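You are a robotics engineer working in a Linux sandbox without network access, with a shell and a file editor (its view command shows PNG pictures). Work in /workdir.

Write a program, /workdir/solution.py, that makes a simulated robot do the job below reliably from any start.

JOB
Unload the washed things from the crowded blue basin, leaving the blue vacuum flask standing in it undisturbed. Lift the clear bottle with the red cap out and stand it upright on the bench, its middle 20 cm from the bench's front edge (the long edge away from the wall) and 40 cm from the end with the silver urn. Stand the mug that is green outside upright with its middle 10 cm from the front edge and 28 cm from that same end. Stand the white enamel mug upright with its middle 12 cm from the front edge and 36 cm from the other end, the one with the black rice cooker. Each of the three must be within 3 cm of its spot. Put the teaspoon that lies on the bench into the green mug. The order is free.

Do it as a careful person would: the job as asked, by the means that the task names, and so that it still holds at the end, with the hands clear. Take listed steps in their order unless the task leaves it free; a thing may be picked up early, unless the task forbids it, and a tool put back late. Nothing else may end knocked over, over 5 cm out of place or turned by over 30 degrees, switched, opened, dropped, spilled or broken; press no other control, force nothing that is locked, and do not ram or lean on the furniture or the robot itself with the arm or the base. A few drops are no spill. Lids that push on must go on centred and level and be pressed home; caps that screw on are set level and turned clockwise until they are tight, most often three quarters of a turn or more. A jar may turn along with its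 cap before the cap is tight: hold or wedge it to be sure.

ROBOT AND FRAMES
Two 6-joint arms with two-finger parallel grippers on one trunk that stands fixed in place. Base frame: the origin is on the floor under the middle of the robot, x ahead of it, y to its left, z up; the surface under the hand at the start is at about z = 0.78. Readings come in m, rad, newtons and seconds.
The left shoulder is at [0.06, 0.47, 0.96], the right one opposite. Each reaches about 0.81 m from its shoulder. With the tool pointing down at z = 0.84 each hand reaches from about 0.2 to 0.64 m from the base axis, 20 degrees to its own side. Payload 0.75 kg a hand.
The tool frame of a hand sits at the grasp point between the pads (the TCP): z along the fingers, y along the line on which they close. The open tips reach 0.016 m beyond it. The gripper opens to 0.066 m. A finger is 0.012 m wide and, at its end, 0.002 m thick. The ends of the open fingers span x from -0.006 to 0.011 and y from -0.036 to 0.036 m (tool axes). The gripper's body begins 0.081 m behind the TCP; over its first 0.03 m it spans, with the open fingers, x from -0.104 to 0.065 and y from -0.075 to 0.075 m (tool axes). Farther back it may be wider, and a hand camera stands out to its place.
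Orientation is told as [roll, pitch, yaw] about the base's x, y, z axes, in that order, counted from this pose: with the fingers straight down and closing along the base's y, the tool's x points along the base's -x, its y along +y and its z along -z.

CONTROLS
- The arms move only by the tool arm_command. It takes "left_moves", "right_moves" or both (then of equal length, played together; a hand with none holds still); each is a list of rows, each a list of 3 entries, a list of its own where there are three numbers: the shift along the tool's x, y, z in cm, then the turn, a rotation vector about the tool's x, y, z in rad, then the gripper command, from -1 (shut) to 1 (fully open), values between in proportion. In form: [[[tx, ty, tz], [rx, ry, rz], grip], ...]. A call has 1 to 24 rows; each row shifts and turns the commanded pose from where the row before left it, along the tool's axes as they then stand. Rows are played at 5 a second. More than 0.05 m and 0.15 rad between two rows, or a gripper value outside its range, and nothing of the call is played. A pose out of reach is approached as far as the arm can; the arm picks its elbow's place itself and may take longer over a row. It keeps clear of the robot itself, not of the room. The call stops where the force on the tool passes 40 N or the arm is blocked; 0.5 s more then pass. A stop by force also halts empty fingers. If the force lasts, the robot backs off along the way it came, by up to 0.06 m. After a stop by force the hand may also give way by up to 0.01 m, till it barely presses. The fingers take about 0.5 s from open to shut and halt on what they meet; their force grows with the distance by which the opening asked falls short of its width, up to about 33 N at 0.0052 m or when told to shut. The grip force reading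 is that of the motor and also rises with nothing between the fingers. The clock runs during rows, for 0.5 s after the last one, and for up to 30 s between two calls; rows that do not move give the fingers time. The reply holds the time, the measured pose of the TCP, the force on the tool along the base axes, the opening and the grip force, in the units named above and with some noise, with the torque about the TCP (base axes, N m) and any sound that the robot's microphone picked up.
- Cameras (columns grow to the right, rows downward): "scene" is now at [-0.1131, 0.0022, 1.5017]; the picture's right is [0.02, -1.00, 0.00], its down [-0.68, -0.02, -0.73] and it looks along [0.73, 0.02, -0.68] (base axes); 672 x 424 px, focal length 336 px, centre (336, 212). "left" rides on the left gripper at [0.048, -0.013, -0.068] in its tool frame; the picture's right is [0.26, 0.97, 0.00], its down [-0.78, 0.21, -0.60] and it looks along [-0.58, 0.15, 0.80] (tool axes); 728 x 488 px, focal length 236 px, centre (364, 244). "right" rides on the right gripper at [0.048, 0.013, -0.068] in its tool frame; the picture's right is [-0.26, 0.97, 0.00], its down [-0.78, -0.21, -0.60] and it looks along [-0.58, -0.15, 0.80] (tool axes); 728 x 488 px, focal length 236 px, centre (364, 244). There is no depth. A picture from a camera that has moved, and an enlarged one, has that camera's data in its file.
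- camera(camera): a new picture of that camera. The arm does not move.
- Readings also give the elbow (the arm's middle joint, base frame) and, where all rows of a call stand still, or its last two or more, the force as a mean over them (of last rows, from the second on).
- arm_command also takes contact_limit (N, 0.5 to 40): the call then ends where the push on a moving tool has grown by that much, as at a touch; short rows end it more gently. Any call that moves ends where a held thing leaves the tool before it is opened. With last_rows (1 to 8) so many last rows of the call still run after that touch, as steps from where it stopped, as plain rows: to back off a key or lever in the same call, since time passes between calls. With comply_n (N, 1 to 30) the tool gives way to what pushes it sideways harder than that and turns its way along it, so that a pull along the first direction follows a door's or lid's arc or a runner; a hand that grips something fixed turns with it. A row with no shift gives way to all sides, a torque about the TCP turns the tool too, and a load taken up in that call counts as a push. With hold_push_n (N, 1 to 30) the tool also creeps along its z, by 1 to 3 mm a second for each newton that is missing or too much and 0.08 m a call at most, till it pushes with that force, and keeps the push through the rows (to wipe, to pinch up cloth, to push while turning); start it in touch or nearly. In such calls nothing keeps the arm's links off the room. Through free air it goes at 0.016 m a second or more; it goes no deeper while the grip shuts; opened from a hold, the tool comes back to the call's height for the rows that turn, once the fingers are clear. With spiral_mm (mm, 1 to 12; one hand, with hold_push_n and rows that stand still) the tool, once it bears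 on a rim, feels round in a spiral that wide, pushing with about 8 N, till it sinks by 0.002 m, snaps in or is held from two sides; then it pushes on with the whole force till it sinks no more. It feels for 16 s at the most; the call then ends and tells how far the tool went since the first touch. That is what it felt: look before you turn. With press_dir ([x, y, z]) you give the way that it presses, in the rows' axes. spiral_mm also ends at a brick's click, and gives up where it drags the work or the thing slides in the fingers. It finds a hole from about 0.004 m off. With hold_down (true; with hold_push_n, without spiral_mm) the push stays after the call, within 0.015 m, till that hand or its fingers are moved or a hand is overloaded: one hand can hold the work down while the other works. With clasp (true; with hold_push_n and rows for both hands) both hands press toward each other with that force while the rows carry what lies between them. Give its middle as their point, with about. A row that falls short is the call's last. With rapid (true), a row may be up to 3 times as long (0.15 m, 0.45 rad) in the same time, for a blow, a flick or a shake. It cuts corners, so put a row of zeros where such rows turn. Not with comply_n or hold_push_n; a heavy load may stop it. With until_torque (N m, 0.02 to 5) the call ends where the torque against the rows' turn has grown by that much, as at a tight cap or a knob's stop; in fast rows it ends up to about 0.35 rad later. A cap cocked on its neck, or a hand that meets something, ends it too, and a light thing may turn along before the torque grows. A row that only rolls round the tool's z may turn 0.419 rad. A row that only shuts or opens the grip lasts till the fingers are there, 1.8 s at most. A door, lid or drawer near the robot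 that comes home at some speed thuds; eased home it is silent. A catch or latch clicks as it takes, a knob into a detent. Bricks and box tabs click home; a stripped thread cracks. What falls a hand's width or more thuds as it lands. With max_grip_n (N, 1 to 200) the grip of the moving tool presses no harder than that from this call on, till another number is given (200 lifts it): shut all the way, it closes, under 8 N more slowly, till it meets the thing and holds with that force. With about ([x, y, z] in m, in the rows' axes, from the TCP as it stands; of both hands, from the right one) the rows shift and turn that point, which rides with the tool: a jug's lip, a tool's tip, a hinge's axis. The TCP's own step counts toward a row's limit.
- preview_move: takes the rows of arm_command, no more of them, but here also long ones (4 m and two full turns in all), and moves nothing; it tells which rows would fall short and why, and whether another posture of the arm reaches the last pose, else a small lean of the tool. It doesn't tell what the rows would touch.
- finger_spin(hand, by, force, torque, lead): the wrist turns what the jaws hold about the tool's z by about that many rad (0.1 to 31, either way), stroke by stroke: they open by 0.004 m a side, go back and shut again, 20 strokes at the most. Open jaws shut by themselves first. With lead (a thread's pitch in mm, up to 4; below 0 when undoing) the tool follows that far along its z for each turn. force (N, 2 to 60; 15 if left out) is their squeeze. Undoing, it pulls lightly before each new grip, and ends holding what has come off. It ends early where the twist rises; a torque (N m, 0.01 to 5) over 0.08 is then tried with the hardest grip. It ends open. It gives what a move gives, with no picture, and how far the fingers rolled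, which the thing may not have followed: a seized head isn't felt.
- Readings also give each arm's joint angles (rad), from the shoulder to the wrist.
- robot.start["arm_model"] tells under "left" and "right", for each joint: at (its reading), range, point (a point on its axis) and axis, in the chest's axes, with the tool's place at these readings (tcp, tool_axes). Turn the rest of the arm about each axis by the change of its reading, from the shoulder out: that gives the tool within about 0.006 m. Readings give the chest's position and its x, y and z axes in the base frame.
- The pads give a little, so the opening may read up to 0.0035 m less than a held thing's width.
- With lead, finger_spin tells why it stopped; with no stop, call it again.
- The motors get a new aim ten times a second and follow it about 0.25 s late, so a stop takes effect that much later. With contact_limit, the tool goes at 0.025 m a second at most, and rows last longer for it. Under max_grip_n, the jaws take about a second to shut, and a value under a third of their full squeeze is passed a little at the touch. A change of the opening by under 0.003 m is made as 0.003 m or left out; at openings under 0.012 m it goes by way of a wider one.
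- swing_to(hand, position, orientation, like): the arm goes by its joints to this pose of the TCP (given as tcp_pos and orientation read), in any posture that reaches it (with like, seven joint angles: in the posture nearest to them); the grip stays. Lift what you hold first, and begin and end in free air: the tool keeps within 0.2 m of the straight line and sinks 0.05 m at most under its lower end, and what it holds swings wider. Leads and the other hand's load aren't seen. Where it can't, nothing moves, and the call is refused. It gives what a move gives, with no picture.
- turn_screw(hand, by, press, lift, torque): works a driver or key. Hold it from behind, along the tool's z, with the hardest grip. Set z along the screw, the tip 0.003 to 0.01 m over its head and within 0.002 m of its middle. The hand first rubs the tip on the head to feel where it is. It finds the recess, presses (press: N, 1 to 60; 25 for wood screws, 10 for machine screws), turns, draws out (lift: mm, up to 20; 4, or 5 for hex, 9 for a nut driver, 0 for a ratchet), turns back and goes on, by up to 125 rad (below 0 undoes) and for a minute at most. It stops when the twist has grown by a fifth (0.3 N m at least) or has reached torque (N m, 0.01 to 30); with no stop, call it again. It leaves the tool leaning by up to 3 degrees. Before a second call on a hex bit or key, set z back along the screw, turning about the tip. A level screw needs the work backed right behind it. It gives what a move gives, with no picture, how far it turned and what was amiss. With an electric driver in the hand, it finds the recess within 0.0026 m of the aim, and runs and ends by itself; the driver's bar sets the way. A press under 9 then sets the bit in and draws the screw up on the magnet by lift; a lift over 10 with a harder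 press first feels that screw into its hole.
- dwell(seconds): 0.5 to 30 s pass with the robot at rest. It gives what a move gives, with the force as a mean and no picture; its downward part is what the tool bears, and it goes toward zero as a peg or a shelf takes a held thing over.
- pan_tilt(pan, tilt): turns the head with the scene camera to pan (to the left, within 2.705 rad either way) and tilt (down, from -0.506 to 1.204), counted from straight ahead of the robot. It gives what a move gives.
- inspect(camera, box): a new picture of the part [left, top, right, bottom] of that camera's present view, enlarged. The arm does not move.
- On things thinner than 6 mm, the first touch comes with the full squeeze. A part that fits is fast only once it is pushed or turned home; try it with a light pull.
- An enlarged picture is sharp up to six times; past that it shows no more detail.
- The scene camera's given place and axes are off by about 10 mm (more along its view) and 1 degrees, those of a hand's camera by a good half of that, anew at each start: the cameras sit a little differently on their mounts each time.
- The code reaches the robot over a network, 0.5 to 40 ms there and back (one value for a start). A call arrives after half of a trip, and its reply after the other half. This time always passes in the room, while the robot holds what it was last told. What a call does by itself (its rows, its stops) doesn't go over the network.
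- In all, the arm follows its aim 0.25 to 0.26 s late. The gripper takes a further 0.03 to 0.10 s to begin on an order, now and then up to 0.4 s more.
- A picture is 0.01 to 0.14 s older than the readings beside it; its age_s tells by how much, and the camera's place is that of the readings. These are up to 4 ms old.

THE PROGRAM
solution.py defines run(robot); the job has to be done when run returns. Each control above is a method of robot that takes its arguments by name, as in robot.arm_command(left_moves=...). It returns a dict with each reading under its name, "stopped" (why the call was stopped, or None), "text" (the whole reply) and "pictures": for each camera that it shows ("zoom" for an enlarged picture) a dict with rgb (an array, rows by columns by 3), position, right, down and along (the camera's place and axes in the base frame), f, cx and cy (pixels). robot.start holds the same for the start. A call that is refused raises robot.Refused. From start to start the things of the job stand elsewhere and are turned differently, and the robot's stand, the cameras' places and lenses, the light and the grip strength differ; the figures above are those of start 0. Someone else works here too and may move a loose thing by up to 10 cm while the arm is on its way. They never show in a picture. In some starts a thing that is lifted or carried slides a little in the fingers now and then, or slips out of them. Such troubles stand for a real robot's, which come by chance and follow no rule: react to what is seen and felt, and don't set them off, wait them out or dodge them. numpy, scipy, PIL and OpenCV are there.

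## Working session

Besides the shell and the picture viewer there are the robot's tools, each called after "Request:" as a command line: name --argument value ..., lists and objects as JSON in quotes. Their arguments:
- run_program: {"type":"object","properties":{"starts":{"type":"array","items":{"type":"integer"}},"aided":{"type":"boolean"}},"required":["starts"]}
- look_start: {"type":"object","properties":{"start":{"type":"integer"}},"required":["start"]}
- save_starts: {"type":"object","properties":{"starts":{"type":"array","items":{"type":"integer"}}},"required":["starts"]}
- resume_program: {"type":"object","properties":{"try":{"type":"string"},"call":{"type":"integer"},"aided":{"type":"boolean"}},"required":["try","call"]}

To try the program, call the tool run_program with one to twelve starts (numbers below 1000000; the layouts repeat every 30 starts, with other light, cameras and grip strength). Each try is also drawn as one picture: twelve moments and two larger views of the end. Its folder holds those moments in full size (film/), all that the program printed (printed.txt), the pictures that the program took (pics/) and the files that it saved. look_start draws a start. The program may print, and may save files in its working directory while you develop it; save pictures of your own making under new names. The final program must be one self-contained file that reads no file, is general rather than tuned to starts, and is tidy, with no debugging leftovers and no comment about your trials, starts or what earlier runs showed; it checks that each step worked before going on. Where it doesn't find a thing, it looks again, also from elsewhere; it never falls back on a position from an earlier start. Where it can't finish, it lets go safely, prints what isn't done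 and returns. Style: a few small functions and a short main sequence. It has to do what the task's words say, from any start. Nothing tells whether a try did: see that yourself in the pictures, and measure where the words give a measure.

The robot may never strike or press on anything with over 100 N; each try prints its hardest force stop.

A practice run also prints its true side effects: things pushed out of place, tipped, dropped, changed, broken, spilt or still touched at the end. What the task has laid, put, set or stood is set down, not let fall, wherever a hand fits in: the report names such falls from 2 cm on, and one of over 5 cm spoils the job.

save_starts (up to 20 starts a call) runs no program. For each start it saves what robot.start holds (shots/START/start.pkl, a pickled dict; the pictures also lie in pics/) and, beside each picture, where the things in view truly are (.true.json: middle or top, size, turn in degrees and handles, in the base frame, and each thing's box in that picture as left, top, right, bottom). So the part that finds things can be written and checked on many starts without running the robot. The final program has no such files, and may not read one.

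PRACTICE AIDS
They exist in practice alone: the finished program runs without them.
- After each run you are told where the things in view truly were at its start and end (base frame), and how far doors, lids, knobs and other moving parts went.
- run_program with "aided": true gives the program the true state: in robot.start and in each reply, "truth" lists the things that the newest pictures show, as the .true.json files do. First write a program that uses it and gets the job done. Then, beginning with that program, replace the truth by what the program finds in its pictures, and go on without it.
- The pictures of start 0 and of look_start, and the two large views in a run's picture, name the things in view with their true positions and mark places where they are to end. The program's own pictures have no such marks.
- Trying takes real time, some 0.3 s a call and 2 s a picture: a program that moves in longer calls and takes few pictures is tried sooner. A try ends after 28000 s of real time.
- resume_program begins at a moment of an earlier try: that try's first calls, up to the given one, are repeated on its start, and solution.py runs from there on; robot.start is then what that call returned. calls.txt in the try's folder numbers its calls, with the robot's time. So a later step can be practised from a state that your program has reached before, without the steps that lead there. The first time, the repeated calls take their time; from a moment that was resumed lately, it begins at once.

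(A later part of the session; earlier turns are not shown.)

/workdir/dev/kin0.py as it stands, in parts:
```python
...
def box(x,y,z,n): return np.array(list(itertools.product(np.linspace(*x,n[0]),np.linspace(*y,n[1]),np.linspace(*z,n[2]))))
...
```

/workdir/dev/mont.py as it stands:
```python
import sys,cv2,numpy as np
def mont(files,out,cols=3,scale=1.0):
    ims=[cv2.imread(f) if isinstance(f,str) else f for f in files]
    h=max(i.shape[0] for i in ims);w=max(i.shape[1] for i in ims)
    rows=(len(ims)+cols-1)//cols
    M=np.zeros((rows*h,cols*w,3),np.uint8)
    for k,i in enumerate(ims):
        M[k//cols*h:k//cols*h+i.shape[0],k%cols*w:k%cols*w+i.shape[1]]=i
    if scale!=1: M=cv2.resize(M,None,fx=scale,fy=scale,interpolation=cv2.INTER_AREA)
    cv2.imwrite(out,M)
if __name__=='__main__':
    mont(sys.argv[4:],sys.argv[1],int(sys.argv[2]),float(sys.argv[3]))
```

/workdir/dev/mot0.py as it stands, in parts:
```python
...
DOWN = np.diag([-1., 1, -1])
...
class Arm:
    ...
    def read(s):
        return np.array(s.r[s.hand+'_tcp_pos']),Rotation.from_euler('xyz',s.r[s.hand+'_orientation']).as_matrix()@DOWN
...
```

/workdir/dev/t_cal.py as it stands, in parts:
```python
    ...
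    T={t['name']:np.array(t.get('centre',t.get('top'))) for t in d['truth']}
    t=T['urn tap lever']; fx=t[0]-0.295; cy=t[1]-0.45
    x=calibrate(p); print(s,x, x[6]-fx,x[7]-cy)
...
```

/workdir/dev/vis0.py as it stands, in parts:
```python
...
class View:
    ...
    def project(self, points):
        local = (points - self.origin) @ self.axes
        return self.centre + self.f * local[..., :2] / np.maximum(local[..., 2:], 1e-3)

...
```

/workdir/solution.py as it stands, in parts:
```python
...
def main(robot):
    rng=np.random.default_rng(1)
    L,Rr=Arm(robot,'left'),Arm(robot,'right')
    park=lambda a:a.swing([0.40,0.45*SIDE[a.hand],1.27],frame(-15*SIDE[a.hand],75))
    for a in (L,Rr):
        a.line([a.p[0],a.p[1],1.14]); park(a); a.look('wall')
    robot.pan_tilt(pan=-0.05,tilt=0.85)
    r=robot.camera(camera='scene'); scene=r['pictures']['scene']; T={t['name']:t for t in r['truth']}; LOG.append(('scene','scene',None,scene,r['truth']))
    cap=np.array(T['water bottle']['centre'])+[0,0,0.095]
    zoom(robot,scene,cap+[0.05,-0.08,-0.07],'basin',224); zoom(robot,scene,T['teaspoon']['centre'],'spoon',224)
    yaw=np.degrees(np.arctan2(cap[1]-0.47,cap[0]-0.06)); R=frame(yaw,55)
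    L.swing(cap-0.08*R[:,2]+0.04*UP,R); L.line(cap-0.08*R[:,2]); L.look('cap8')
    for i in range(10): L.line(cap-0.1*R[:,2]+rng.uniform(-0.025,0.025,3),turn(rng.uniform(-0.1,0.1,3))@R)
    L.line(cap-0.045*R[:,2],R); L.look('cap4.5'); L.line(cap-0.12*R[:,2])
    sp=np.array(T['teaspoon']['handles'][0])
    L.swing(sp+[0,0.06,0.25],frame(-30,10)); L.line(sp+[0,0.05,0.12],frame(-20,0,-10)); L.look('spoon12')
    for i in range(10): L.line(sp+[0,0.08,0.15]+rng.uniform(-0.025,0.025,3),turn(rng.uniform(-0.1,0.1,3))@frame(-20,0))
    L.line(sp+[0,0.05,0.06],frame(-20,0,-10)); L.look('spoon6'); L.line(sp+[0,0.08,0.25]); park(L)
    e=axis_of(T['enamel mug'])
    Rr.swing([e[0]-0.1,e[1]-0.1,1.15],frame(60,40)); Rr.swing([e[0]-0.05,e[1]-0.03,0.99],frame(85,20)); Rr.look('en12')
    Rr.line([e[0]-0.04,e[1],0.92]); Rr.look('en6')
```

View /tmp/m.png

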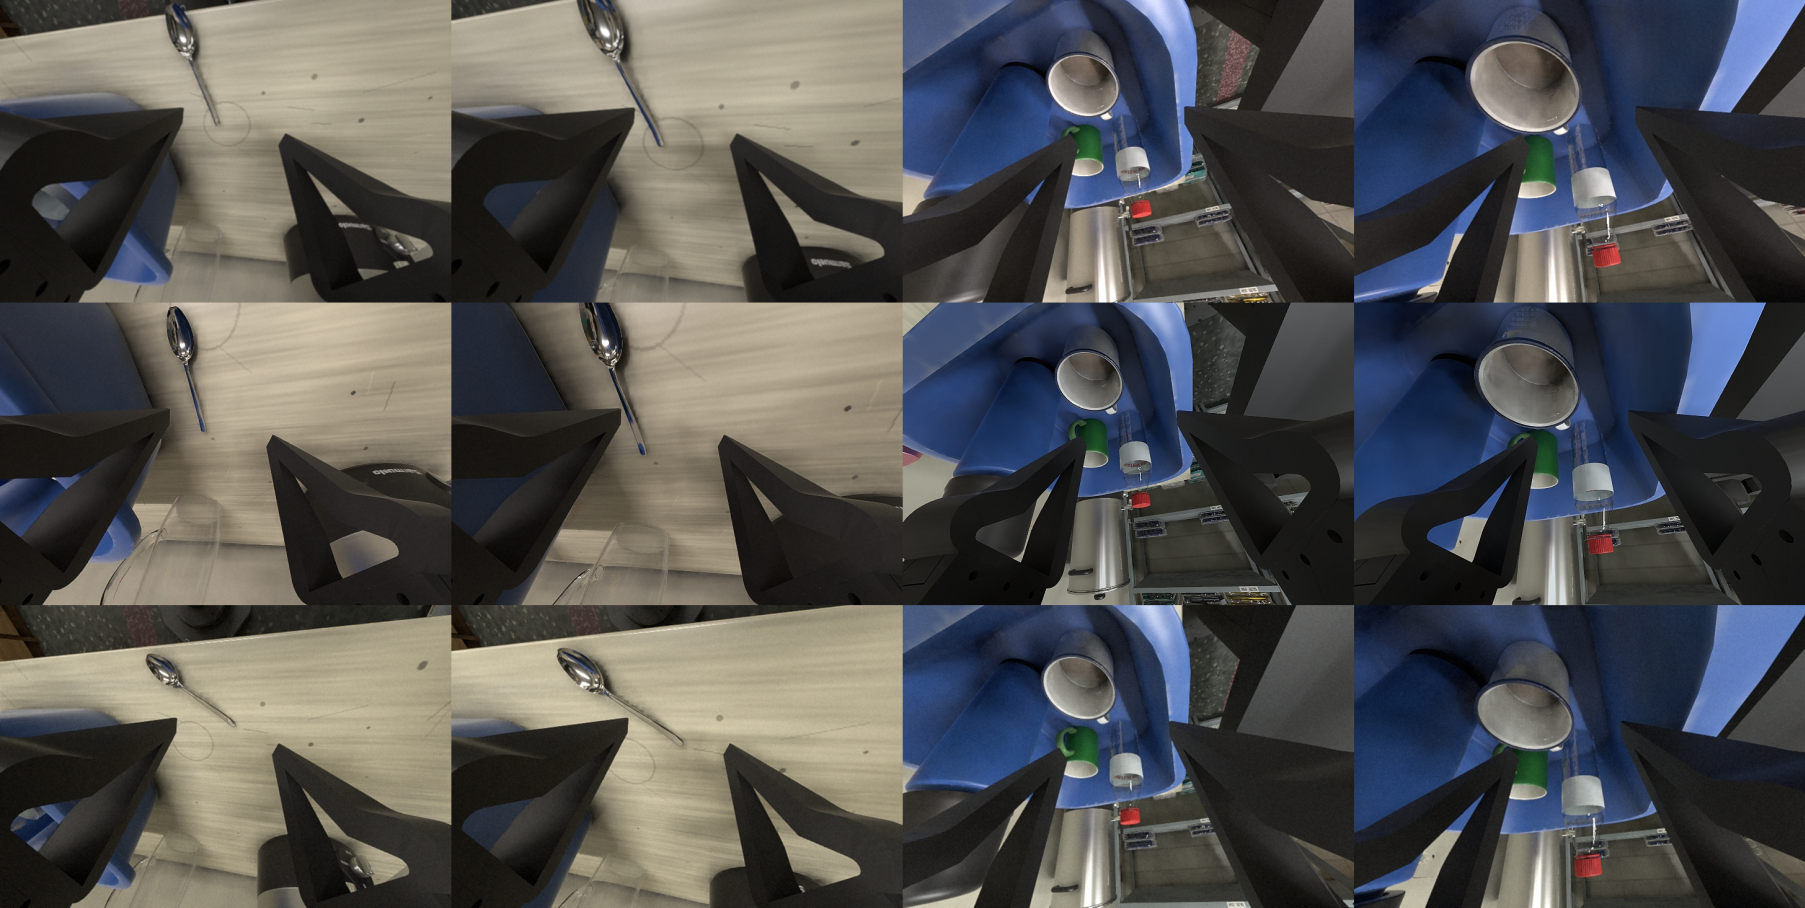

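```bash
cd /workdir
cat > dev/t_tip.py <<'E'
exec(open('dev/vis0.py').read()+open('dev/kin0.py').read()+open('dev/mot0.py').read())
from mont import mont
np.set_printoptions(precision=4,suppress=True,linewidth=200)
ims=[]
for run in ['006_start0','007_start3','007_start7','007_start13','007_start20']:
    for tag,h,r,p,_ in pickle.load(open(f'runs/{run}/log.pkl','rb'))[:2]:
        t=np.array(r[h+'_tcp_pos']); R=Rotation.from_euler('xyz',r[h+'_orientation']).as_matrix()@DOWN
        v=View(p); g=v.rgb.mean(2); dark=g<0.55*np.percentile(g,75)
        px=np.argwhere(dark)[:,::-1]
        F=[]
        for s in (-1,1):
            tip=box((-0.002,0.007),(s*0.033,s*0.0345),(0.016,0.016),(2,2,1))@R.T+t
            u=v.project(tip).mean(0); d=u-v.project(t+R@[0,s*0.045,-0.02]); a=np.arctan2(d[1],d[0])+np.linspace(-0.8,0.8,9)
            D=np.stack([np.cos(a),np.sin(a)]); near=px[np.linalg.norm(px-u,axis=1)<60]
            F.append((tip,D,(near@D).max(0)))
        f=least_squares(lambda x:np.concatenate([(v.project(tip-R@x)@D).max(0)-m for tip,D,m in F]),np.zeros(3),x_scale=0.01)
        print(run,h,f.x*1000,np.abs(f.fun).max().round(1),f.fun.round(1)[::2], R.T@(p['position']-t))
        for tip,D,m in F:
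            u=v.project(tip-R@f.x); c=u.mean(0).astype(int)-25
            im=cv2.resize(p['rgb'][c[1]:c[1]+50,c[0]:c[0]+50,::-1],None,fx=5,fy=5,interpolation=cv2.INTER_CUBIC); im=(255*(im/255)**0.5).astype(np.uint8)
            for w in (u-c+0.5)*5: cv2.circle(im,(int(w[0]),int(w[1])),2,(0,0,255),-1)
            ims.append(im)
mont(ims[:12],'/tmp/m.png',6)
E
PYTHONPATH=dev python3 dev/t_tip.py
```

```text
Traceback (most recent call last):
  File "/workdir/dev/t_tip.py", line 1, in <module>
    exec(open('dev/vis0.py').read()+open('dev/kin0.py').read()+open('dev/mot0.py').read())
    ~~~~^^^^^^^^^^^^^^^^^^^^^^^^^^^^^^^^^^^^^^^^^^^^^^^^^^^^^^^^^^^^^^^^^^^^^^^^^^^^^^^^^^
  File "<string>", line 1, in <module>
ModuleNotFoundError: No module named 'cv2'
```

View /tmp/m.png

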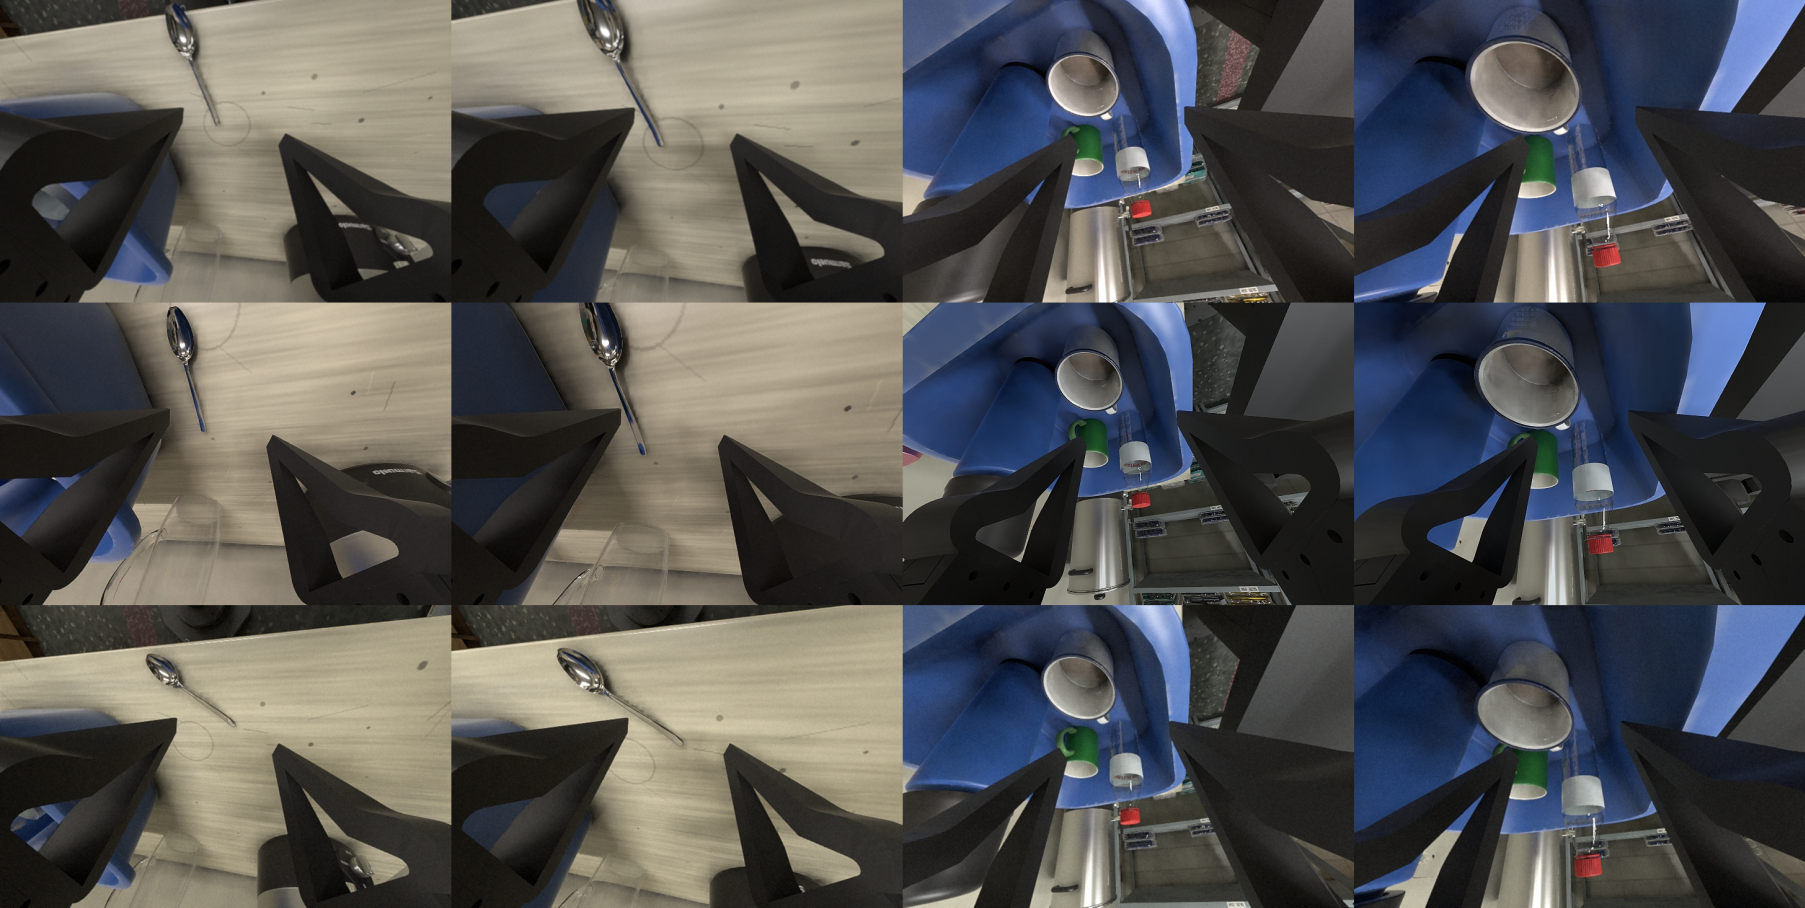

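```bash
cd /workdir && rm /tmp/m.png; python3 dev/t_tip.py
```

```text
006_start0 left [ 2.7808 -8.1078 -5.5169] 1.3 [-1.3 -0.6 -0.2  0.3 -0.2 -0.6  0.1  0.6  1.1] [ 0.047  -0.0126 -0.0687]
006_start0 right [-1.7292  1.2453  2.9944] 0.6 [ 0.2  0.5  0.3 -0.4 -0.4  0.4  0.1 -0.3 -0.6] [ 0.0478  0.0119 -0.068 ]
007_start3 left [-3.4795 -3.9359  1.3397] 0.4 [-0.3 -0.1  0.1  0.1 -0.3  0.  -0.1  0.1  0.4] [ 0.047  -0.0129 -0.0689]
007_start3 right [-6.7085 -0.4391  8.1446] 0.8 [-0.6  0.   0.3 -0.1 -0.3  0.2  0.2  0.1 -0.1] [ 0.0476  0.0121 -0.068 ]
007_start7 left [-2.3349  3.6444  0.2713] 0.5 [-0.5 -0.3 -0.   0.2 -0.3 -0.  -0.1  0.2  0.4] [ 0.0471 -0.0128 -0.0689]
007_start7 right [-0.2174 -0.2505 -5.7071] 0.9 [ 0.5  0.6  0.2 -0.1 -0.6  0.2  0.1 -0.1 -0.8] [ 0.0475  0.0124 -0.0681]
007_start13 left [-0.5787  3.5727  3.5573] 1.0 [-1.  -0.1  0.1 -0.  -0.  -0.2  0.1  0.3  0.5] [ 0.047  -0.0127 -0.0689]
007_start13 right [ 8.9261  3.749  -0.6874] 0.6 [-0.1  0.2  0.2 -0.3 -0.2 -0.2  0.1  0.4 -0.4] [ 0.0475  0.0122 -0.0679]
007_start20 left [ 0.0973 -1.1846  2.4619] 0.9 [-0.9 -0.2  0.1  0.  -0.  -0.3  0.1  0.4  0.5] [ 0.0469 -0.0128 -0.0691]
007_start20 right [-3.8625  7.8457  9.6507] 0.7 [ 0.1  0.5  0.1 -0.  -0.5  0.2  0.2  0.  -0.6] [ 0.0475  0.0121 -0.0678]
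```

View /tmp/m.png

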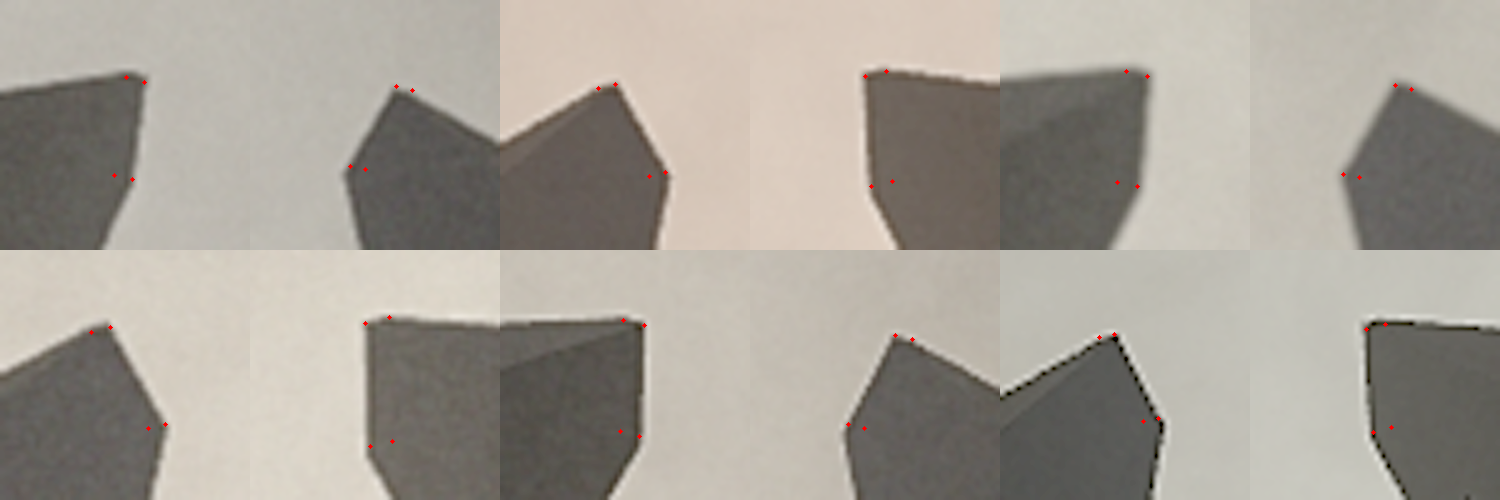

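```bash
cd /workdir && mkdir -p src
cat > src/1_geom.py <<'E'
"""Unload the bottle and the two mugs from the basin and put the teaspoon into the green mug.

Poses are 4 x 4 matrices in the base frame, in metres; most functions also take stacks of them.
"""
from collections import namedtuple
from itertools import product

import cv2
import numpy as np
from scipy.ndimage import gaussian_filter, gaussian_filter1d
from scipy.optimize import least_squares
from scipy.signal import find_peaks
from scipy.spatial.transform import Rotation

BENCH_Z, BENCH_LENGTH, BENCH_DEPTH = 0.78, 1.30, 0.62
BASIN_CORE = np.array([0.072, 0.092])  # half sides of the rectangle that the walls run round
BASIN_HEIGHT, BASIN_FLOOR = 0.15, 0.004
SIDE = {"left": 1, "right": -1}
PADS = np.array([0.0025, 0, 0.008])  # middle of the finger pads in the tool frame
UP = np.array([0, 0, 1.0])


class Trouble(Exception):
    """A step did not work out."""


# ---------------------------------------------------------------- geometry

def length(vectors):
    return np.linalg.norm(vectors, axis=-1)


def grid(*ranges):
    return np.array(list(product(*ranges)), float)


def shift(vector):
    pose = np.tile(np.eye(4), np.shape(vector)[:-1] + (1, 1))
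    pose[..., :3, 3] = vector
    return pose


def turn(axis, angle=1.0):
    """Rotation about the axis "x", "y" or "z", or by a rotation vector."""
    vector = np.multiply.outer(angle, np.eye(3)["xyz".index(axis)] if isinstance(axis, str) else axis)
    pose = shift(0 * vector)
    pose[..., :3, :3] = Rotation.from_rotvec(vector).as_matrix()
    return pose


def carry(pose, points):
    """Points given in the frame of a pose, as seen from outside it."""
    return points @ np.swapaxes(pose[..., :3, :3], -1, -2) + pose[..., None, :3, 3]


def fan(angles):
    return np.stack([np.cos(angles), np.sin(angles)], -1)


def ring(radius, z, count=24):
    return np.column_stack([radius * fan(np.arange(count) * 2 * np.pi / count), np.full(count, z)])


def pointing(yaw=0.0, tilt=0.0, lean=0.0, roll=0.0):
    """Tool pose with the pads at the origin, fingers down; tilt swings them forward, lean to the left."""
    return turn("z", yaw) @ turn("x", lean) @ turn("y", np.pi - tilt) @ turn("z", roll) @ shift(-PADS)


E
cat > src/2_vision.py <<'E'
# ---------------------------------------------------------------- seeing

class View:
    """A picture, balanced to the room's own beige, with the pose of its camera."""

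    def __init__(self, picture, beige=1.0, offset=0.0, twist=(0.0, 0.0, 0.0)):
        self.rgb = (picture["rgb"] / beige + 6).astype(np.float32)
        self.origin = picture["position"] + offset
        self.axes = turn(twist)[:3, :3] @ np.column_stack([picture[k] for k in ("right", "down", "along")])
        self.focal = picture["f"]
        self.centre = np.array([picture["cx"], picture["cy"]]) - 0.5
        r, g, b = cv2.split(cv2.GaussianBlur(self.rgb, (0, 0), 0.7))
        self.grey = (r + g + b) / np.percentile(r + g + b, 90)
        self.red = r > 1.9 * np.maximum(g, b)
        self.green = g > 1.3 * np.maximum(r, b)
        self.blue = (b > 1.7 * r) & (b > 1.3 * g)
        self.dark = (self.grey < 0.52) & ~self.blue & ~self.green & ~self.red
        self.white = (self.grey > 0.52) & (b > 1.08 * r) & (b < 1.6 * r) & ~self.green

    def project(self, points):
        local = (points - self.origin) @ self.axes
        return self.centre + self.focal * local[..., :2] / np.maximum(local[..., 2:], 1e-3)

    def on_level(self, pixels, z):
        """Where the rays through these pixels reach the height z."""
        rays = (pixels - self.centre) / self.focal @ self.axes[:, :2].T + self.axes[:, 2]
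        return self.origin + rays * (z - self.origin[2]) / rays[..., 2:]

    def sample(self, image, points):
        """Values of an image of this view at points of the room."""
        pixels = self.project(points).astype(np.float32).reshape(len(points), -1, 2)
        values = cv2.remap(np.float32(image), pixels, None, cv2.INTER_LINEAR, borderMode=cv2.BORDER_REPLICATE)
        return values.reshape(points.shape[:-1] + image.shape[2:])


def beige_of(picture):
    """Colour of the wall or the bench, which fill the brighter part of the picture."""
    pixels = picture["rgb"].reshape(-1, 3).astype(float)
    colour = np.median(pixels[pixels.sum(1) > np.percentile(pixels.sum(1), 70)], axis=0)
    return colour / colour.mean()


def blobs(mask, least=30):
    """Pixels of each patch of a mask, the largest first."""
    mask = cv2.morphologyEx(np.uint8(mask), cv2.MORPH_OPEN, cv2.getStructuringElement(cv2.MORPH_CROSS, (3, 3)))
    _, labels, stats, _ = cv2.connectedComponentsWithStats(mask)
    order = 1 + np.argsort(-stats[1:, cv2.CC_STAT_AREA])
    return [np.argwhere(labels == k)[:, ::-1] for k in order if stats[k, cv2.CC_STAT_AREA] >= least]


def patch(middle, half, step):
    """A level square of points."""
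    ticks = np.arange(-round(half / step), round(half / step) + 1) * step
    x, y = np.meshgrid(ticks, ticks, indexing="ij")
    return middle + np.stack([x, y, 0 * x], -1)


def fit_outline(view, model, guess, parts):
    """Fit model(parameters), a list of point sets, to the extents of blobs; parts are (pixels, directions)."""
    extents = [(pixels @ ways.T).max(0) + 0.3 for pixels, ways in parts]

    def misfit(parameters):
        return np.concatenate([(view.project(points) @ ways.T).max(0) - extent
                               for points, (_, ways), extent in zip(model(parameters), parts, extents)])

    fit = least_squares(misfit, guess, x_scale=0.01, loss="soft_l1", max_nfev=60)
    return fit.x, np.abs(fit.fun).mean()


def bench_edge(view, axis, outside, inside, along):
    """Pixels of a straight edge of the bench top, searched from outside to inside along x or y."""
    across = np.linspace(outside, inside, int(abs(inside - outside) / 0.001))
    slopes = np.linspace(-0.1, 0.1, 81)
    points = np.full((len(slopes), len(across), len(along), 3), BENCH_Z)
    points[..., axis] = across[:, None] + slopes[:, None, None] * (along - along.mean())
    points[..., 1 - axis] = along
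    rise = gaussian_filter1d(view.sample(view.grey, points), 1.5, axis=1, order=1)
    score = np.tanh(rise / 0.012).mean(2)
    place = find_peaks(score.max(0), height=0.8 * score.max())[0][-1]
    slope = score[:, place].argmax()
    near = slice(max(place - 4, 0), place + 5)
    weight = np.maximum(rise[slope, near], 0)[..., None] ** 2 + 1e-12
    found = (points[slope, near] * weight).sum(0) / weight.sum(0)
    return view.project(found[rise[slope, place] > 0.004])


def fit_bench(picture):
    """The middle of the bench's front edge, and the camera's offset and twist that square up the top."""
    view, half = View(picture), BENCH_LENGTH / 2
    front = bench_edge(view, 0, 0.15, 0.5, np.linspace(-0.5, 0.5, 60))
    x = view.on_level(front, BENCH_Z)[:, 0].mean()
    left = bench_edge(view, 1, 0.85, 0.4, x + np.linspace(0.02, 0.45, 50))
    y = view.on_level(left, BENCH_Z)[:, 1].mean() - half
    right = bench_edge(view, 1, y - half - 0.08, y - half + 0.07, x + np.linspace(0.02, 0.47, 70))
    back = bench_edge(view, 0, x + BENCH_DEPTH + 0.08, x + BENCH_DEPTH - 0.07, y + np.linspace(-0.33, 0.33, 50))
    edges = [(front, 0, 0), (back, 0, BENCH_DEPTH), (left, 1, half), (right, 1, -half)]

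    def bench(p):
        return shift([p[4], p[5], BENCH_Z]) @ turn("z", p[6])

    def misfit(p):
        view.origin, view.axes = picture["position"] + p[0] * UP, turn(p[1:4])[:3, :3] @ axes
        gaps = [carry(np.linalg.inv(bench(p)), view.on_level(pixels, BENCH_Z))[:, axis] - place
                for pixels, axis, place in edges]
        return np.concatenate([np.concatenate(gaps) / 0.002, p[:1] / 0.012, p[1:4] / 0.02, p[6:] / 0.005])

    axes = view.axes
    fit = least_squares(misfit, [0, 0, 0, 0, x, y, 0], loss="soft_l1", x_scale=0.01)
    if np.abs(fit.fun).mean() > 0.6:
        raise Trouble("the bench's edges are not clear in the picture")
    return bench(fit.x), fit.x[0] * UP, fit.x[1:4]


def fit_fingertips(view, tool):
    """How far a hand camera sits from its stated place, in tool axes, from the open fingertips."""
    fingers = np.concatenate(blobs(view.dark, 5000))
    tips, parts = [], []
    for side in (1, -1):
        tips.append(grid((-0.002, 0.007), (side * 0.033, side * 0.0345), (0.016,)))
        tip, root = view.project(carry(tool, np.array([tips[-1].mean(0), [0, side * 0.045, -0.02]])))
        ways = fan(np.arctan2(*(tip - root)[::-1]) + np.linspace(-0.8, 0.8, 9))
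        parts.append((fingers[length(fingers - tip) < 65], ways))
    offset, error = fit_outline(view, lambda p: [carry(tool, tip - p) for tip in tips], np.zeros(3), parts)
    if error > 1.2:
        raise Trouble("the fingertips are not clear in the picture")
    return offset


def find_basin(view):
    lip = ring(0.088, 0, 48) + np.column_stack([np.sign(ring(1, 0, 48)[:, :2]) * BASIN_CORE, np.zeros(48)])
    lip = np.concatenate([lip * 0.985 + BASIN_HEIGHT * UP, lip + (BASIN_HEIGHT - 0.009) * UP])
    ways = fan(np.linspace(-np.pi - 0.5, 0.5, 40))

    def basin(p):
        return shift([p[0], p[1], BENCH_Z]) @ turn("z", p[2])

    for pixels in blobs(view.blue, 2000):
        x, y, _ = view.on_level(pixels.mean(0), BENCH_Z + BASIN_HEIGHT)
        place, error = fit_outline(view, lambda p: [carry(basin(p), lip)], [x, y, 0], [(pixels, ways)])
        if error / view.focal < 0.004:
            return basin(place)
    raise Trouble("the basin is not in sight")


def find_flask(view, basin):
    """The flask's foot, from the black cup on top of it."""
    feet = patch(basin[:3, 3] + BASIN_FLOOR * UP, 0.11, 0.002).reshape(-1, 3)
    cup = np.concatenate([ring(0.034, 0.203), ring(0.028, 0.261), ring(0.015, 0.23)])
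    score = view.sample(view.dark, feet[:, None] + cup).mean(1)
    if score.max() < 0.7:
        raise Trouble("the flask is not in sight")
    return feet[score > score.max() - 0.03].mean(0)


E
cat > src/3_things.py <<'E'
# ---------------------------------------------------------------- the things of the job
#
# A thing's frame lies on what it stands on, with x toward a mug's handle or the spoon's bowl.
# find(view, near, half) looks within half of the point near and gives (score, pose); 1 is a sure find.
# columns are upright cylinders (x, radius, top) that cover it.

Grips = namedtuple("Grips", "before after cost")  # tool poses in the thing's frame, open and shut


class Bottle:
    name = "bottle"
    columns = [(0, 0.031, 0.165), (0, 0.017, 0.21)]
    shape = np.concatenate([ring(0.031, z, 10) for z in (0, 0.05, 0.1, 0.15)])
    cap = np.concatenate([ring(0.0152, 0.1925), ring(0.0152, 0.21)])
    middle = np.zeros(3)
    opening, held_width = 0.066, (0.02, 0.036)
    standoffs = (0.07, 0.03, 0.0)

    def find(self, view, near, half, close=False):
        ways = fan(np.linspace(0, 2 * np.pi, 24, endpoint=False))
        best = 0, None

        def foot(p):
            return p if close else np.append(p[:2], near[2])

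        for pixels in blobs(view.red, 80)[:6]:
            guess = view.on_level(pixels.mean(0), near[2] + 0.2) - 0.2 * UP
            place, error = fit_outline(view, lambda p: [foot(p) + self.cap], near if close else guess, [(pixels, ways)])
            hull = cv2.convexHull(np.float32(view.project(foot(place) + self.cap)))
            score = min(len(pixels) / (cv2.contourArea(hull) + 1), 1) - 8 * error / len(pixels) ** 0.5
            if np.abs(foot(place) - near).max() < half and score > best[0]:
                best = score, shift(foot(place))
        return best

    def grips(self):
        yaw, tilt = np.radians(grid(range(0, 360, 10), range(40, 71, 5))).T
        tool = shift(0.2 * UP) @ pointing(yaw, tilt) @ shift(0.005 * UP)
        return Grips(tool, tool, 0.02 * np.abs(tilt - np.radians(55)))

    def way_in(self, tool):
        return tool[..., :3, 2]


class Mug:
    opening, held_width = 0.036, (0.0008, 0.014)
    standoffs = (0.07, 0.04)

    def __init__(self, name, colour, radius, height, handle, mouth):
        self.name, self.colour, self.radius, self.height, self.mouth = name, colour, radius, height, mouth
        self.columns = [(0, radius, height), (radius + handle / 2, handle / 2, height - 0.005)]
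        bow = fan(np.linspace(-1.2, 1.4, 14)) * [handle - 0.005, 0.27 * height] + [radius, 0.6 * height]
        self.handle = np.insert(bow, 1, 0, axis=1)
        self.shape = np.concatenate([ring(radius, z, 12) for z in (0, height / 2, height)] + [self.handle[::3]])
        self.middle = np.array([handle / 4, 0, 0])  # halfway between the middles with and without the handle

    def find(self, view, near, half, close=False):
        light = np.log(view.rgb[..., 0])
        best = 0, None
        for rise in (-0.008, 0, 0.008) if close else (0,):
            for guess in self.bright_discs(view, light, near + (self.height + rise) * UP, half):
                score, rim = self.fit_rim(view, light, guess, close)
                foot = rim - self.height * UP
                if score > best[0] and self.looks_green(view, foot) == (self.colour == "green"):
                    best = score, shift(foot) @ turn("z", self.handle_yaw(view, foot))
        return best

    def bright_discs(self, view, light, middle, half, step=0.002):
        """The likeliest places for the mouth: its white inside is ringed by a darker edge."""
        points = patch(middle, half + self.mouth, step)
        slope = np.stack(np.gradient(gaussian_filter(view.sample(light, points), 1)), -1)
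        slope /= length(slope)[..., None] + 0.06
        spokes = patch(0, self.mouth + 2 * step, step)
        kernel = -spokes * np.exp(-((length(spokes) - self.mouth) / step) ** 2)[..., None]
        score = sum(cv2.filter2D(slope[..., k], -1, kernel[..., k], borderType=cv2.BORDER_CONSTANT) for k in (0, 1))
        peaks = score == cv2.dilate(score, np.ones((15, 15)))
        return points[peaks][np.argsort(-score[peaks])[:4]]

    def fit_rim(self, view, light, guess, close):
        """The share of the mouth's edge that shows, and its centre; from close by also its height and slant."""
        spokes, radii = ring(1, 0, 72), self.mouth + np.linspace(-0.007, 0.007, 57)
        freedom = np.array([1, 1, 0.02, 0.1, 0.1] if close else [1, 1, 1e-4, 1e-3, 1e-3])

        def rim(p):
            return shift(guess + p[:3]) @ turn([p[3], p[4], 0])

        def misfit(p):
            local = carry(np.linalg.inv(rim(p)), np.vstack([view.origin, edge]))
            eye, rays = local[0], local[1:] - local[0]
            return np.append((length(eye - rays * eye[2] / rays[:, 2:]) - self.mouth) / 0.0005, p / freedom)

        place = np.zeros(5)
        for width in (0.006, 0.003):
            points = carry(rim(place), spokes[:, None] * radii[:, None])
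            fall = -gaussian_filter1d(view.sample(light, points), 2, axis=1, order=1)
            fall *= np.exp(-((radii - self.mouth) / width) ** 2)
            edge = points[np.arange(len(spokes)), fall.argmax(1)][fall.max(1) > 0.025]
            fit = least_squares(misfit, place, loss="cauchy", x_scale=np.minimum(freedom, 0.01), max_nfev=20)
            place = fit.x
        return np.sum(np.abs(fit.fun[:-5]) < 2.4) / len(spokes), guess + place[:3]

    def looks_green(self, view, foot):
        wall = foot + np.concatenate([ring(self.radius, self.height - depth) for depth in (0.006, 0.012, 0.02)])
        facing = (wall - foot)[:, :2] @ (view.origin - foot)[:2] > 0
        return view.sample(view.green, wall[facing]).mean() > 0.3

    def handle_yaw(self, view, foot):
        """Where the handle's colour shows; the parts that the cup would hide count half."""
        yaws = np.radians(np.arange(0, 360, 4))
        points = foot + carry(turn("z", yaws), self.handle)
        cup = np.zeros(view.grey.shape, np.uint8)
        outline = view.project(foot + np.concatenate([ring(self.radius + 0.002, z) for z in (0, self.height)]))
        cv2.fillConvexPoly(cup, cv2.convexHull(np.int32(outline)), 1)
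        score = view.sample(np.where(cup, 0.3, getattr(view, self.colour)), points).mean(1)
        return yaws[gaussian_filter1d(score, 1.5, mode="wrap").argmax()]

    def grips(self):
        """Pinches of the wall, away from the handle. Shut fingers bring the wall in line with them."""
        angles = grid(range(40, 321, 10), range(-40, 41, 5), range(-14, 15, 7), (0, 180), (10, 16))
        (around, tilt, lean, roll), depth = np.radians(angles[:, :4]).T, angles[:, 4] / 1000
        wall = turn("z", around) @ shift([self.mouth, 0, self.height] - depth[:, None] * UP)
        cost = 0.03 * tilt ** 2 + 0.1 * lean ** 2 + 0.016 - depth
        return Grips(wall @ pointing(np.pi / 2, tilt, lean, roll), wall @ pointing(np.pi / 2, tilt, 0, roll), cost)

    def way_in(self, tool):
        return -UP + 0 * tool[..., :3, 2]


class Spoon:
    name = "teaspoon"
    columns = [(x, 0.016, 0.014) for x in np.linspace(-0.056, 0.056, 5)]
    shape = grid(np.linspace(-0.07, 0.07, 8), (-0.008, 0.008), (0.007,))
    middle = np.zeros(3)
    opening, held_width = 0.03, (0.0015, 0.014)
    standoffs = (0.09, 0.05)
    way_in = Mug.way_in

    def find(self, view, near, half, close=False):
        _, rough = self.match(view, near, half, 0.002, np.radians(np.arange(0, 360, 6)))
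        yaws = np.arctan2(rough[1, 0], rough[0, 0]) + np.radians(np.arange(-6, 7, 1.5))
        return self.match(view, rough[:3, 3], 0.008, 0.001, yaws)

    def match(self, view, near, half, step, yaws):
        """Lay the spoon's outline over what differs from the wood around it."""
        points = patch(near + 0.007 * UP, half + 0.09, step)
        image = view.sample(view.rgb, points)
        wood = cv2.medianBlur(np.uint8(np.clip(image * 0.8, 1, 255)), int(0.03 / step) * 2 + 1) / 0.8
        odd = np.float32(np.clip((np.abs(np.log(image / wood)).max(2) - 0.08) / 0.2, 0, 1))
        odd = cv2.morphologyEx(odd, cv2.MORPH_CLOSE, np.ones((int(0.003 / step) * 2 + 1,) * 2))
        hidden = np.uint8(view.sample(view.blue | (view.grey < 0.3), points) > 0.1)
        odd[cv2.morphologyEx(hidden, cv2.MORPH_OPEN, np.ones((int(0.011 / step) * 2 + 1,) * 2)) > 0] = 0.3
        inside = np.abs(points - near)[..., :2].max(2) <= half + 1e-6
        best = -1, None
        for yaw in yaws:
            score = np.where(inside, cv2.filter2D(odd, -1, self.stencil(yaw, step)), -1)
            if score.max() > best[0]:
                best = score.max(), shift(points.reshape(-1, 3)[score.argmax()] - 0.007 * UP) @ turn("z", yaw)
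        return best

    @staticmethod
    def stencil(yaw, step):
        x, y, _ = np.moveaxis(carry(turn("z", -yaw), patch(0, 0.084, step)), -1, 0)
        bowl = (np.hypot((x - 0.047) / 0.023, y / 0.0145) - 1) * 0.0145
        handle = np.maximum(np.abs(y) - np.interp(x, (-0.06, 0.02), (0.0045, 0.0025)), np.abs(x + 0.022) - 0.048)
        outline = np.minimum(bowl, handle)
        parts = [(bowl < 0, 0.55), (handle < 0, 0.55), ((outline > 0.002) & (outline < 0.009), -1.1)]
        return sum(weight * part / part.sum() for part, weight in parts)

    def grips(self):
        """Pinches of the handle's edges."""
        tilt, lean, roll = np.radians(grid(range(-40, 46, 5), range(-24, 25, 6), (0, 180))).T
        tool = shift([-0.04, 0, 0.009]) @ pointing(0, tilt, lean, roll)
        return Grips(tool, tool, 0.01 * tilt ** 2 + 0.1 * lean ** 2)


BOTTLE, SPOON = Bottle(), Spoon()
GREEN_MUG = Mug("green mug", "green", radius=0.039, height=0.095, handle=0.038, mouth=0.0375)
ENAMEL_MUG = Mug("enamel mug", "white", radius=0.043, height=0.08, handle=0.032, mouth=0.04)


E
cat > dev/load.py <<'E'
import glob,pickle,time,json,sys
_src=''.join(open(f).read() for f in sorted(glob.glob('/workdir/src/*.py')))
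open('/tmp/sol.py','w').write(_src)
exec(compile(_src,'/tmp/sol.py','exec'))
from mont import mont
np.set_printoptions(precision=3,suppress=True,linewidth=200,legacy='1.25')
TN={'water bottle':BOTTLE,'mug':GREEN_MUG,'enamel mug':ENAMEL_MUG,'teaspoon':SPOON}
def true_pose(t):
    c=np.array(t['centre']); a=np.radians(t['yaw']); c[2]=t['foot_top_z'][0]
    if 'mug' in t['name']: c=c-np.array([np.cos(a),np.sin(a),0])*(t['size'][0]-t['size'][1])/2
    return shift(c)@turn('z',a)
def yaw_of(T): return np.degrees(np.arctan2(T[1,0],T[0,0]))
def diff(A,B): return ((A-B)[:3,3]*1000).round(1), round((yaw_of(A)-yaw_of(B)+180)%360-180)
def tool_of(r,h):
    T=shift(r[h+'_tcp_pos']); T[:3,:3]=Rotation.from_euler('xyz',r[h+'_orientation']).as_matrix()@np.diag([-1.,1,-1]); return T
E
cat > dev/t_vis.py <<'E'
from load import *
for run in ['006_start0','007_start3','007_start7','007_start13','007_start20']:
    L=pickle.load(open(f'runs/{run}/log.pkl','rb')); cal={}
    for tag,h,r,p,tr in L:
        T={t['name']:t for t in tr}
        if tag=='wall':
            b=beige_of(p); cal[h]=(b,fit_fingertips(View(p,b),tool_of(r,h)))
        elif tag=='scene':
            bench,off,tw=fit_bench(p); sb=beige_of(p); t=T['urn tap lever']['centre']; d=np.array([t[0]-0.295,t[1]-0.45,0.78])-bench[:3,3]; off=off+d
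            v=View(p,sb,off,tw); B=find_basin(v); tb=np.array(T['water bottle']['centre'])-[-0.055,0.085,0.109]
            print(run,'bench',d*1000,'basin',diff(B,shift(tb)),'flask',(find_flask(v,B)-tb-[0.055,-0.075,0.004])*1000); TS=T
        else:
            close=h!='zoom'
            v=View(p,cal[h][0],tool_of(r,h)[:3,:3]@cal[h][1]) if close else View(p,sb,off,tw)
            names={'basin':['water bottle','mug','enamel mug'],'spoon':['teaspoon'],'spoon12':['teaspoon'],'spoon6':['teaspoon'],'en12':['enamel mug'],'en6':['enamel mug'],'g6':['mug'],'g0':['mug'],'try':['mug']}.get(tag,['water bottle'] if tag.startswith('cap') else [])
            for n in names:
                tp=true_pose(T.get(n,TS.get(n))); t0=time.time()
                s,P=TN[n].find(v,tp[:3,3]+[0.01,-0.01,0],0.05 if close else 0.25,close)
                print('   ',tag,n,round(s,2),P is not None and diff(P,tp),round(time.time()-t0,2))
E
python3 dev/t_vis.py
```

```text
006_start0 bench [ 0.643 17.989  0.   ] basin (array([1.5, 1.1, 0. ]), 0) flask [ 4.237 -0.74  -0.   ]
    cap10 water bottle 0.91 (array([-1.6, -3. ,  5.5]), -180) 0.01
    cap5 water bottle 0.87 (array([-1. , -2.7,  4.3]), -180) 0.01
    cap0 water bottle 0.87 (array([-1.7, -2. ,  3.7]), -180) 0.01
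    capshut water bottle 0.76 (array([-3. , -1.3,  3.8]), -180) 0.0
    basin water bottle 0 False 0.0
    basin mug 0.99 (array([2.1, 0.3, 0. ]), -2) 0.09
    basin enamel mug 0.71 (array([0.1, 2.7, 0. ]), -2) 0.07
    g6 mug 1.0 (array([-3.3, -8.6,  3.6]), 2) 0.2
    g0 mug 0.83 (array([-4. , -6.2,  2.1]), 0) 0.21
    try mug 0.4 (array([-9.4,  0.5,  8.4]), 5) 0.21
    try mug 0.24 (array([-37.4, -72.2,  18. ]), -123) 0.24
    try mug 0 False 0.23
    try mug 0.21 (array([-31.5, -62. ,  -6. ]), -112) 0.21
    try mug 0.71 (array([-12.2,  -3.4,  -0.6]), 12) 0.19
    try mug 0.78 (array([-4.3, -4.2,  2. ]), 8) 0.2
007_start3 bench [ -1.02 -21.81   0.  ] basin (array([ 2.3, -1.7,  0. ]), 1) flask [ 1.268 -2.673 -0.   ]
    basin water bottle 0.94 (array([ 0.2, -2.4,  0. ]), -180) 0.01
    basin mug 0 False 0.07
    basin enamel mug 0.65 (array([115.7, 144.6,  -0. ]), 54) 0.07
    spoon teaspoon 0.87 (array([ 3., -1.,  0.]), 1) 0.35
    cap8 water bottle 0.9 (array([3.7, 4.3, 3. ]), -180) 0.01
    cap4.5 water bottle 0.89 (array([4.3, 5.1, 3.2]), -180) 0.01
    spoon12 teaspoon 0.77 (array([-1., -8.,  0.]), 1) 0.18
    spoon6 teaspoon 0.67 (array([ 6., -3.,  0.]), 2) 0.18
    en12 enamel mug 1.0 (array([ 1.9, -1.1,  7.5]), -2) 0.2
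    en6 enamel mug 1.0 (array([0.4, 3.2, 3.6]), -2) 0.18
007_start7 bench [ 7.191 -2.031  0.   ] basin (array([0.8, 0.8, 0. ]), 0) flask [-0.316  0.705  0.   ]
    basin water bottle 0.94 (array([-0.8,  0.6,  0. ]), -180) 0.01
    basin mug 0 False 0.08
    basin enamel mug 0.72 (array([113.2, 147.1,  -0. ]), 54) 0.07
    spoon teaspoon 0.76 (array([-3.,  1.,  0.]), 0) 0.36
    cap8 water bottle 0.89 (array([1.5, 5.1, 8.1]), -180) 0.01
    cap4.5 water bottle 0.88 (array([3.7, 5.3, 6.7]), -180) 0.01
    spoon12 teaspoon 0.87 (array([  1., -14.,   0.]), 2) 0.17
    spoon6 teaspoon 0.54 (array([ 6., -9.,  0.]), 3) 0.18
    en12 enamel mug 1.0 (array([ -6. , -10. ,  -0.5]), 2) 0.19
    en6 enamel mug 0.94 (array([-4.1, -6. , -2.4]), 2) 0.19
007_start13 bench [-4.619  7.045  0.   ] basin (array([ 1.9, -1.1,  0. ]), 1) flask [ 5.652 -2.481  0.   ]
    basin water bottle 0.92 (array([ 0.2, -1.4,  0. ]), -180) 0.01
    basin mug 0 False 0.09
    basin enamel mug 0.76 (array([113.5, 145. ,  -0. ]), 54) 0.07
    spoon teaspoon 0.89 (array([-1., -1.,  0.]), 2) 0.35
    cap8 water bottle 0.93 (array([ 1.3,  1.2, -8.7]), -180) 0.01
    cap4.5 water bottle 0.9 (array([ 1. , -0.1, -8.4]), -180) 0.01
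    spoon12 teaspoon 0.84 (array([-2., 12.,  0.]), -4) 0.18
    spoon6 teaspoon 0.66 (array([-4.,  9.,  0.]), -4) 0.18
    en12 enamel mug 1.0 (array([ 2.3, -0.4,  5.7]), -2) 0.19
    en6 enamel mug 0.94 (array([-0.6,  1.9,  2.2]), 2) 0.18
007_start20 bench [-5.149 -0.555  0.   ] basin (array([1.3, 0.3, 0. ]), 1) flask [ 4.879 -0.698 -0.   ]
    basin water bottle 0.93 (array([ 0. , -0.2,  0. ]), -180) 0.01
    basin mug 0 False 0.09
    basin enamel mug 0.76 (array([113.1, 146.1,  -0. ]), 54) 0.08
    spoon teaspoon 0.85 (array([1., 1., 0.]), 2) 0.34
    cap8 water bottle 0.9 (array([-3.4, -3.7,  5.4]), -180) 0.01
    cap4.5 water bottle 0.89 (array([-3.2, -4. ,  4.4]), -180) 0.01
    spoon12 teaspoon 0.8 (array([6., 2., 0.]), 1) 0.17
    spoon6 teaspoon 0.74 (array([1., 1., 0.]), 1) 0.17
    en12 enamel mug 1.0 (array([-5.4, -6.5,  3.7]), -2) 0.18
    en6 enamel mug 1.0 (array([-5.4, -9.1,  0.3]), -2) 0.18
```

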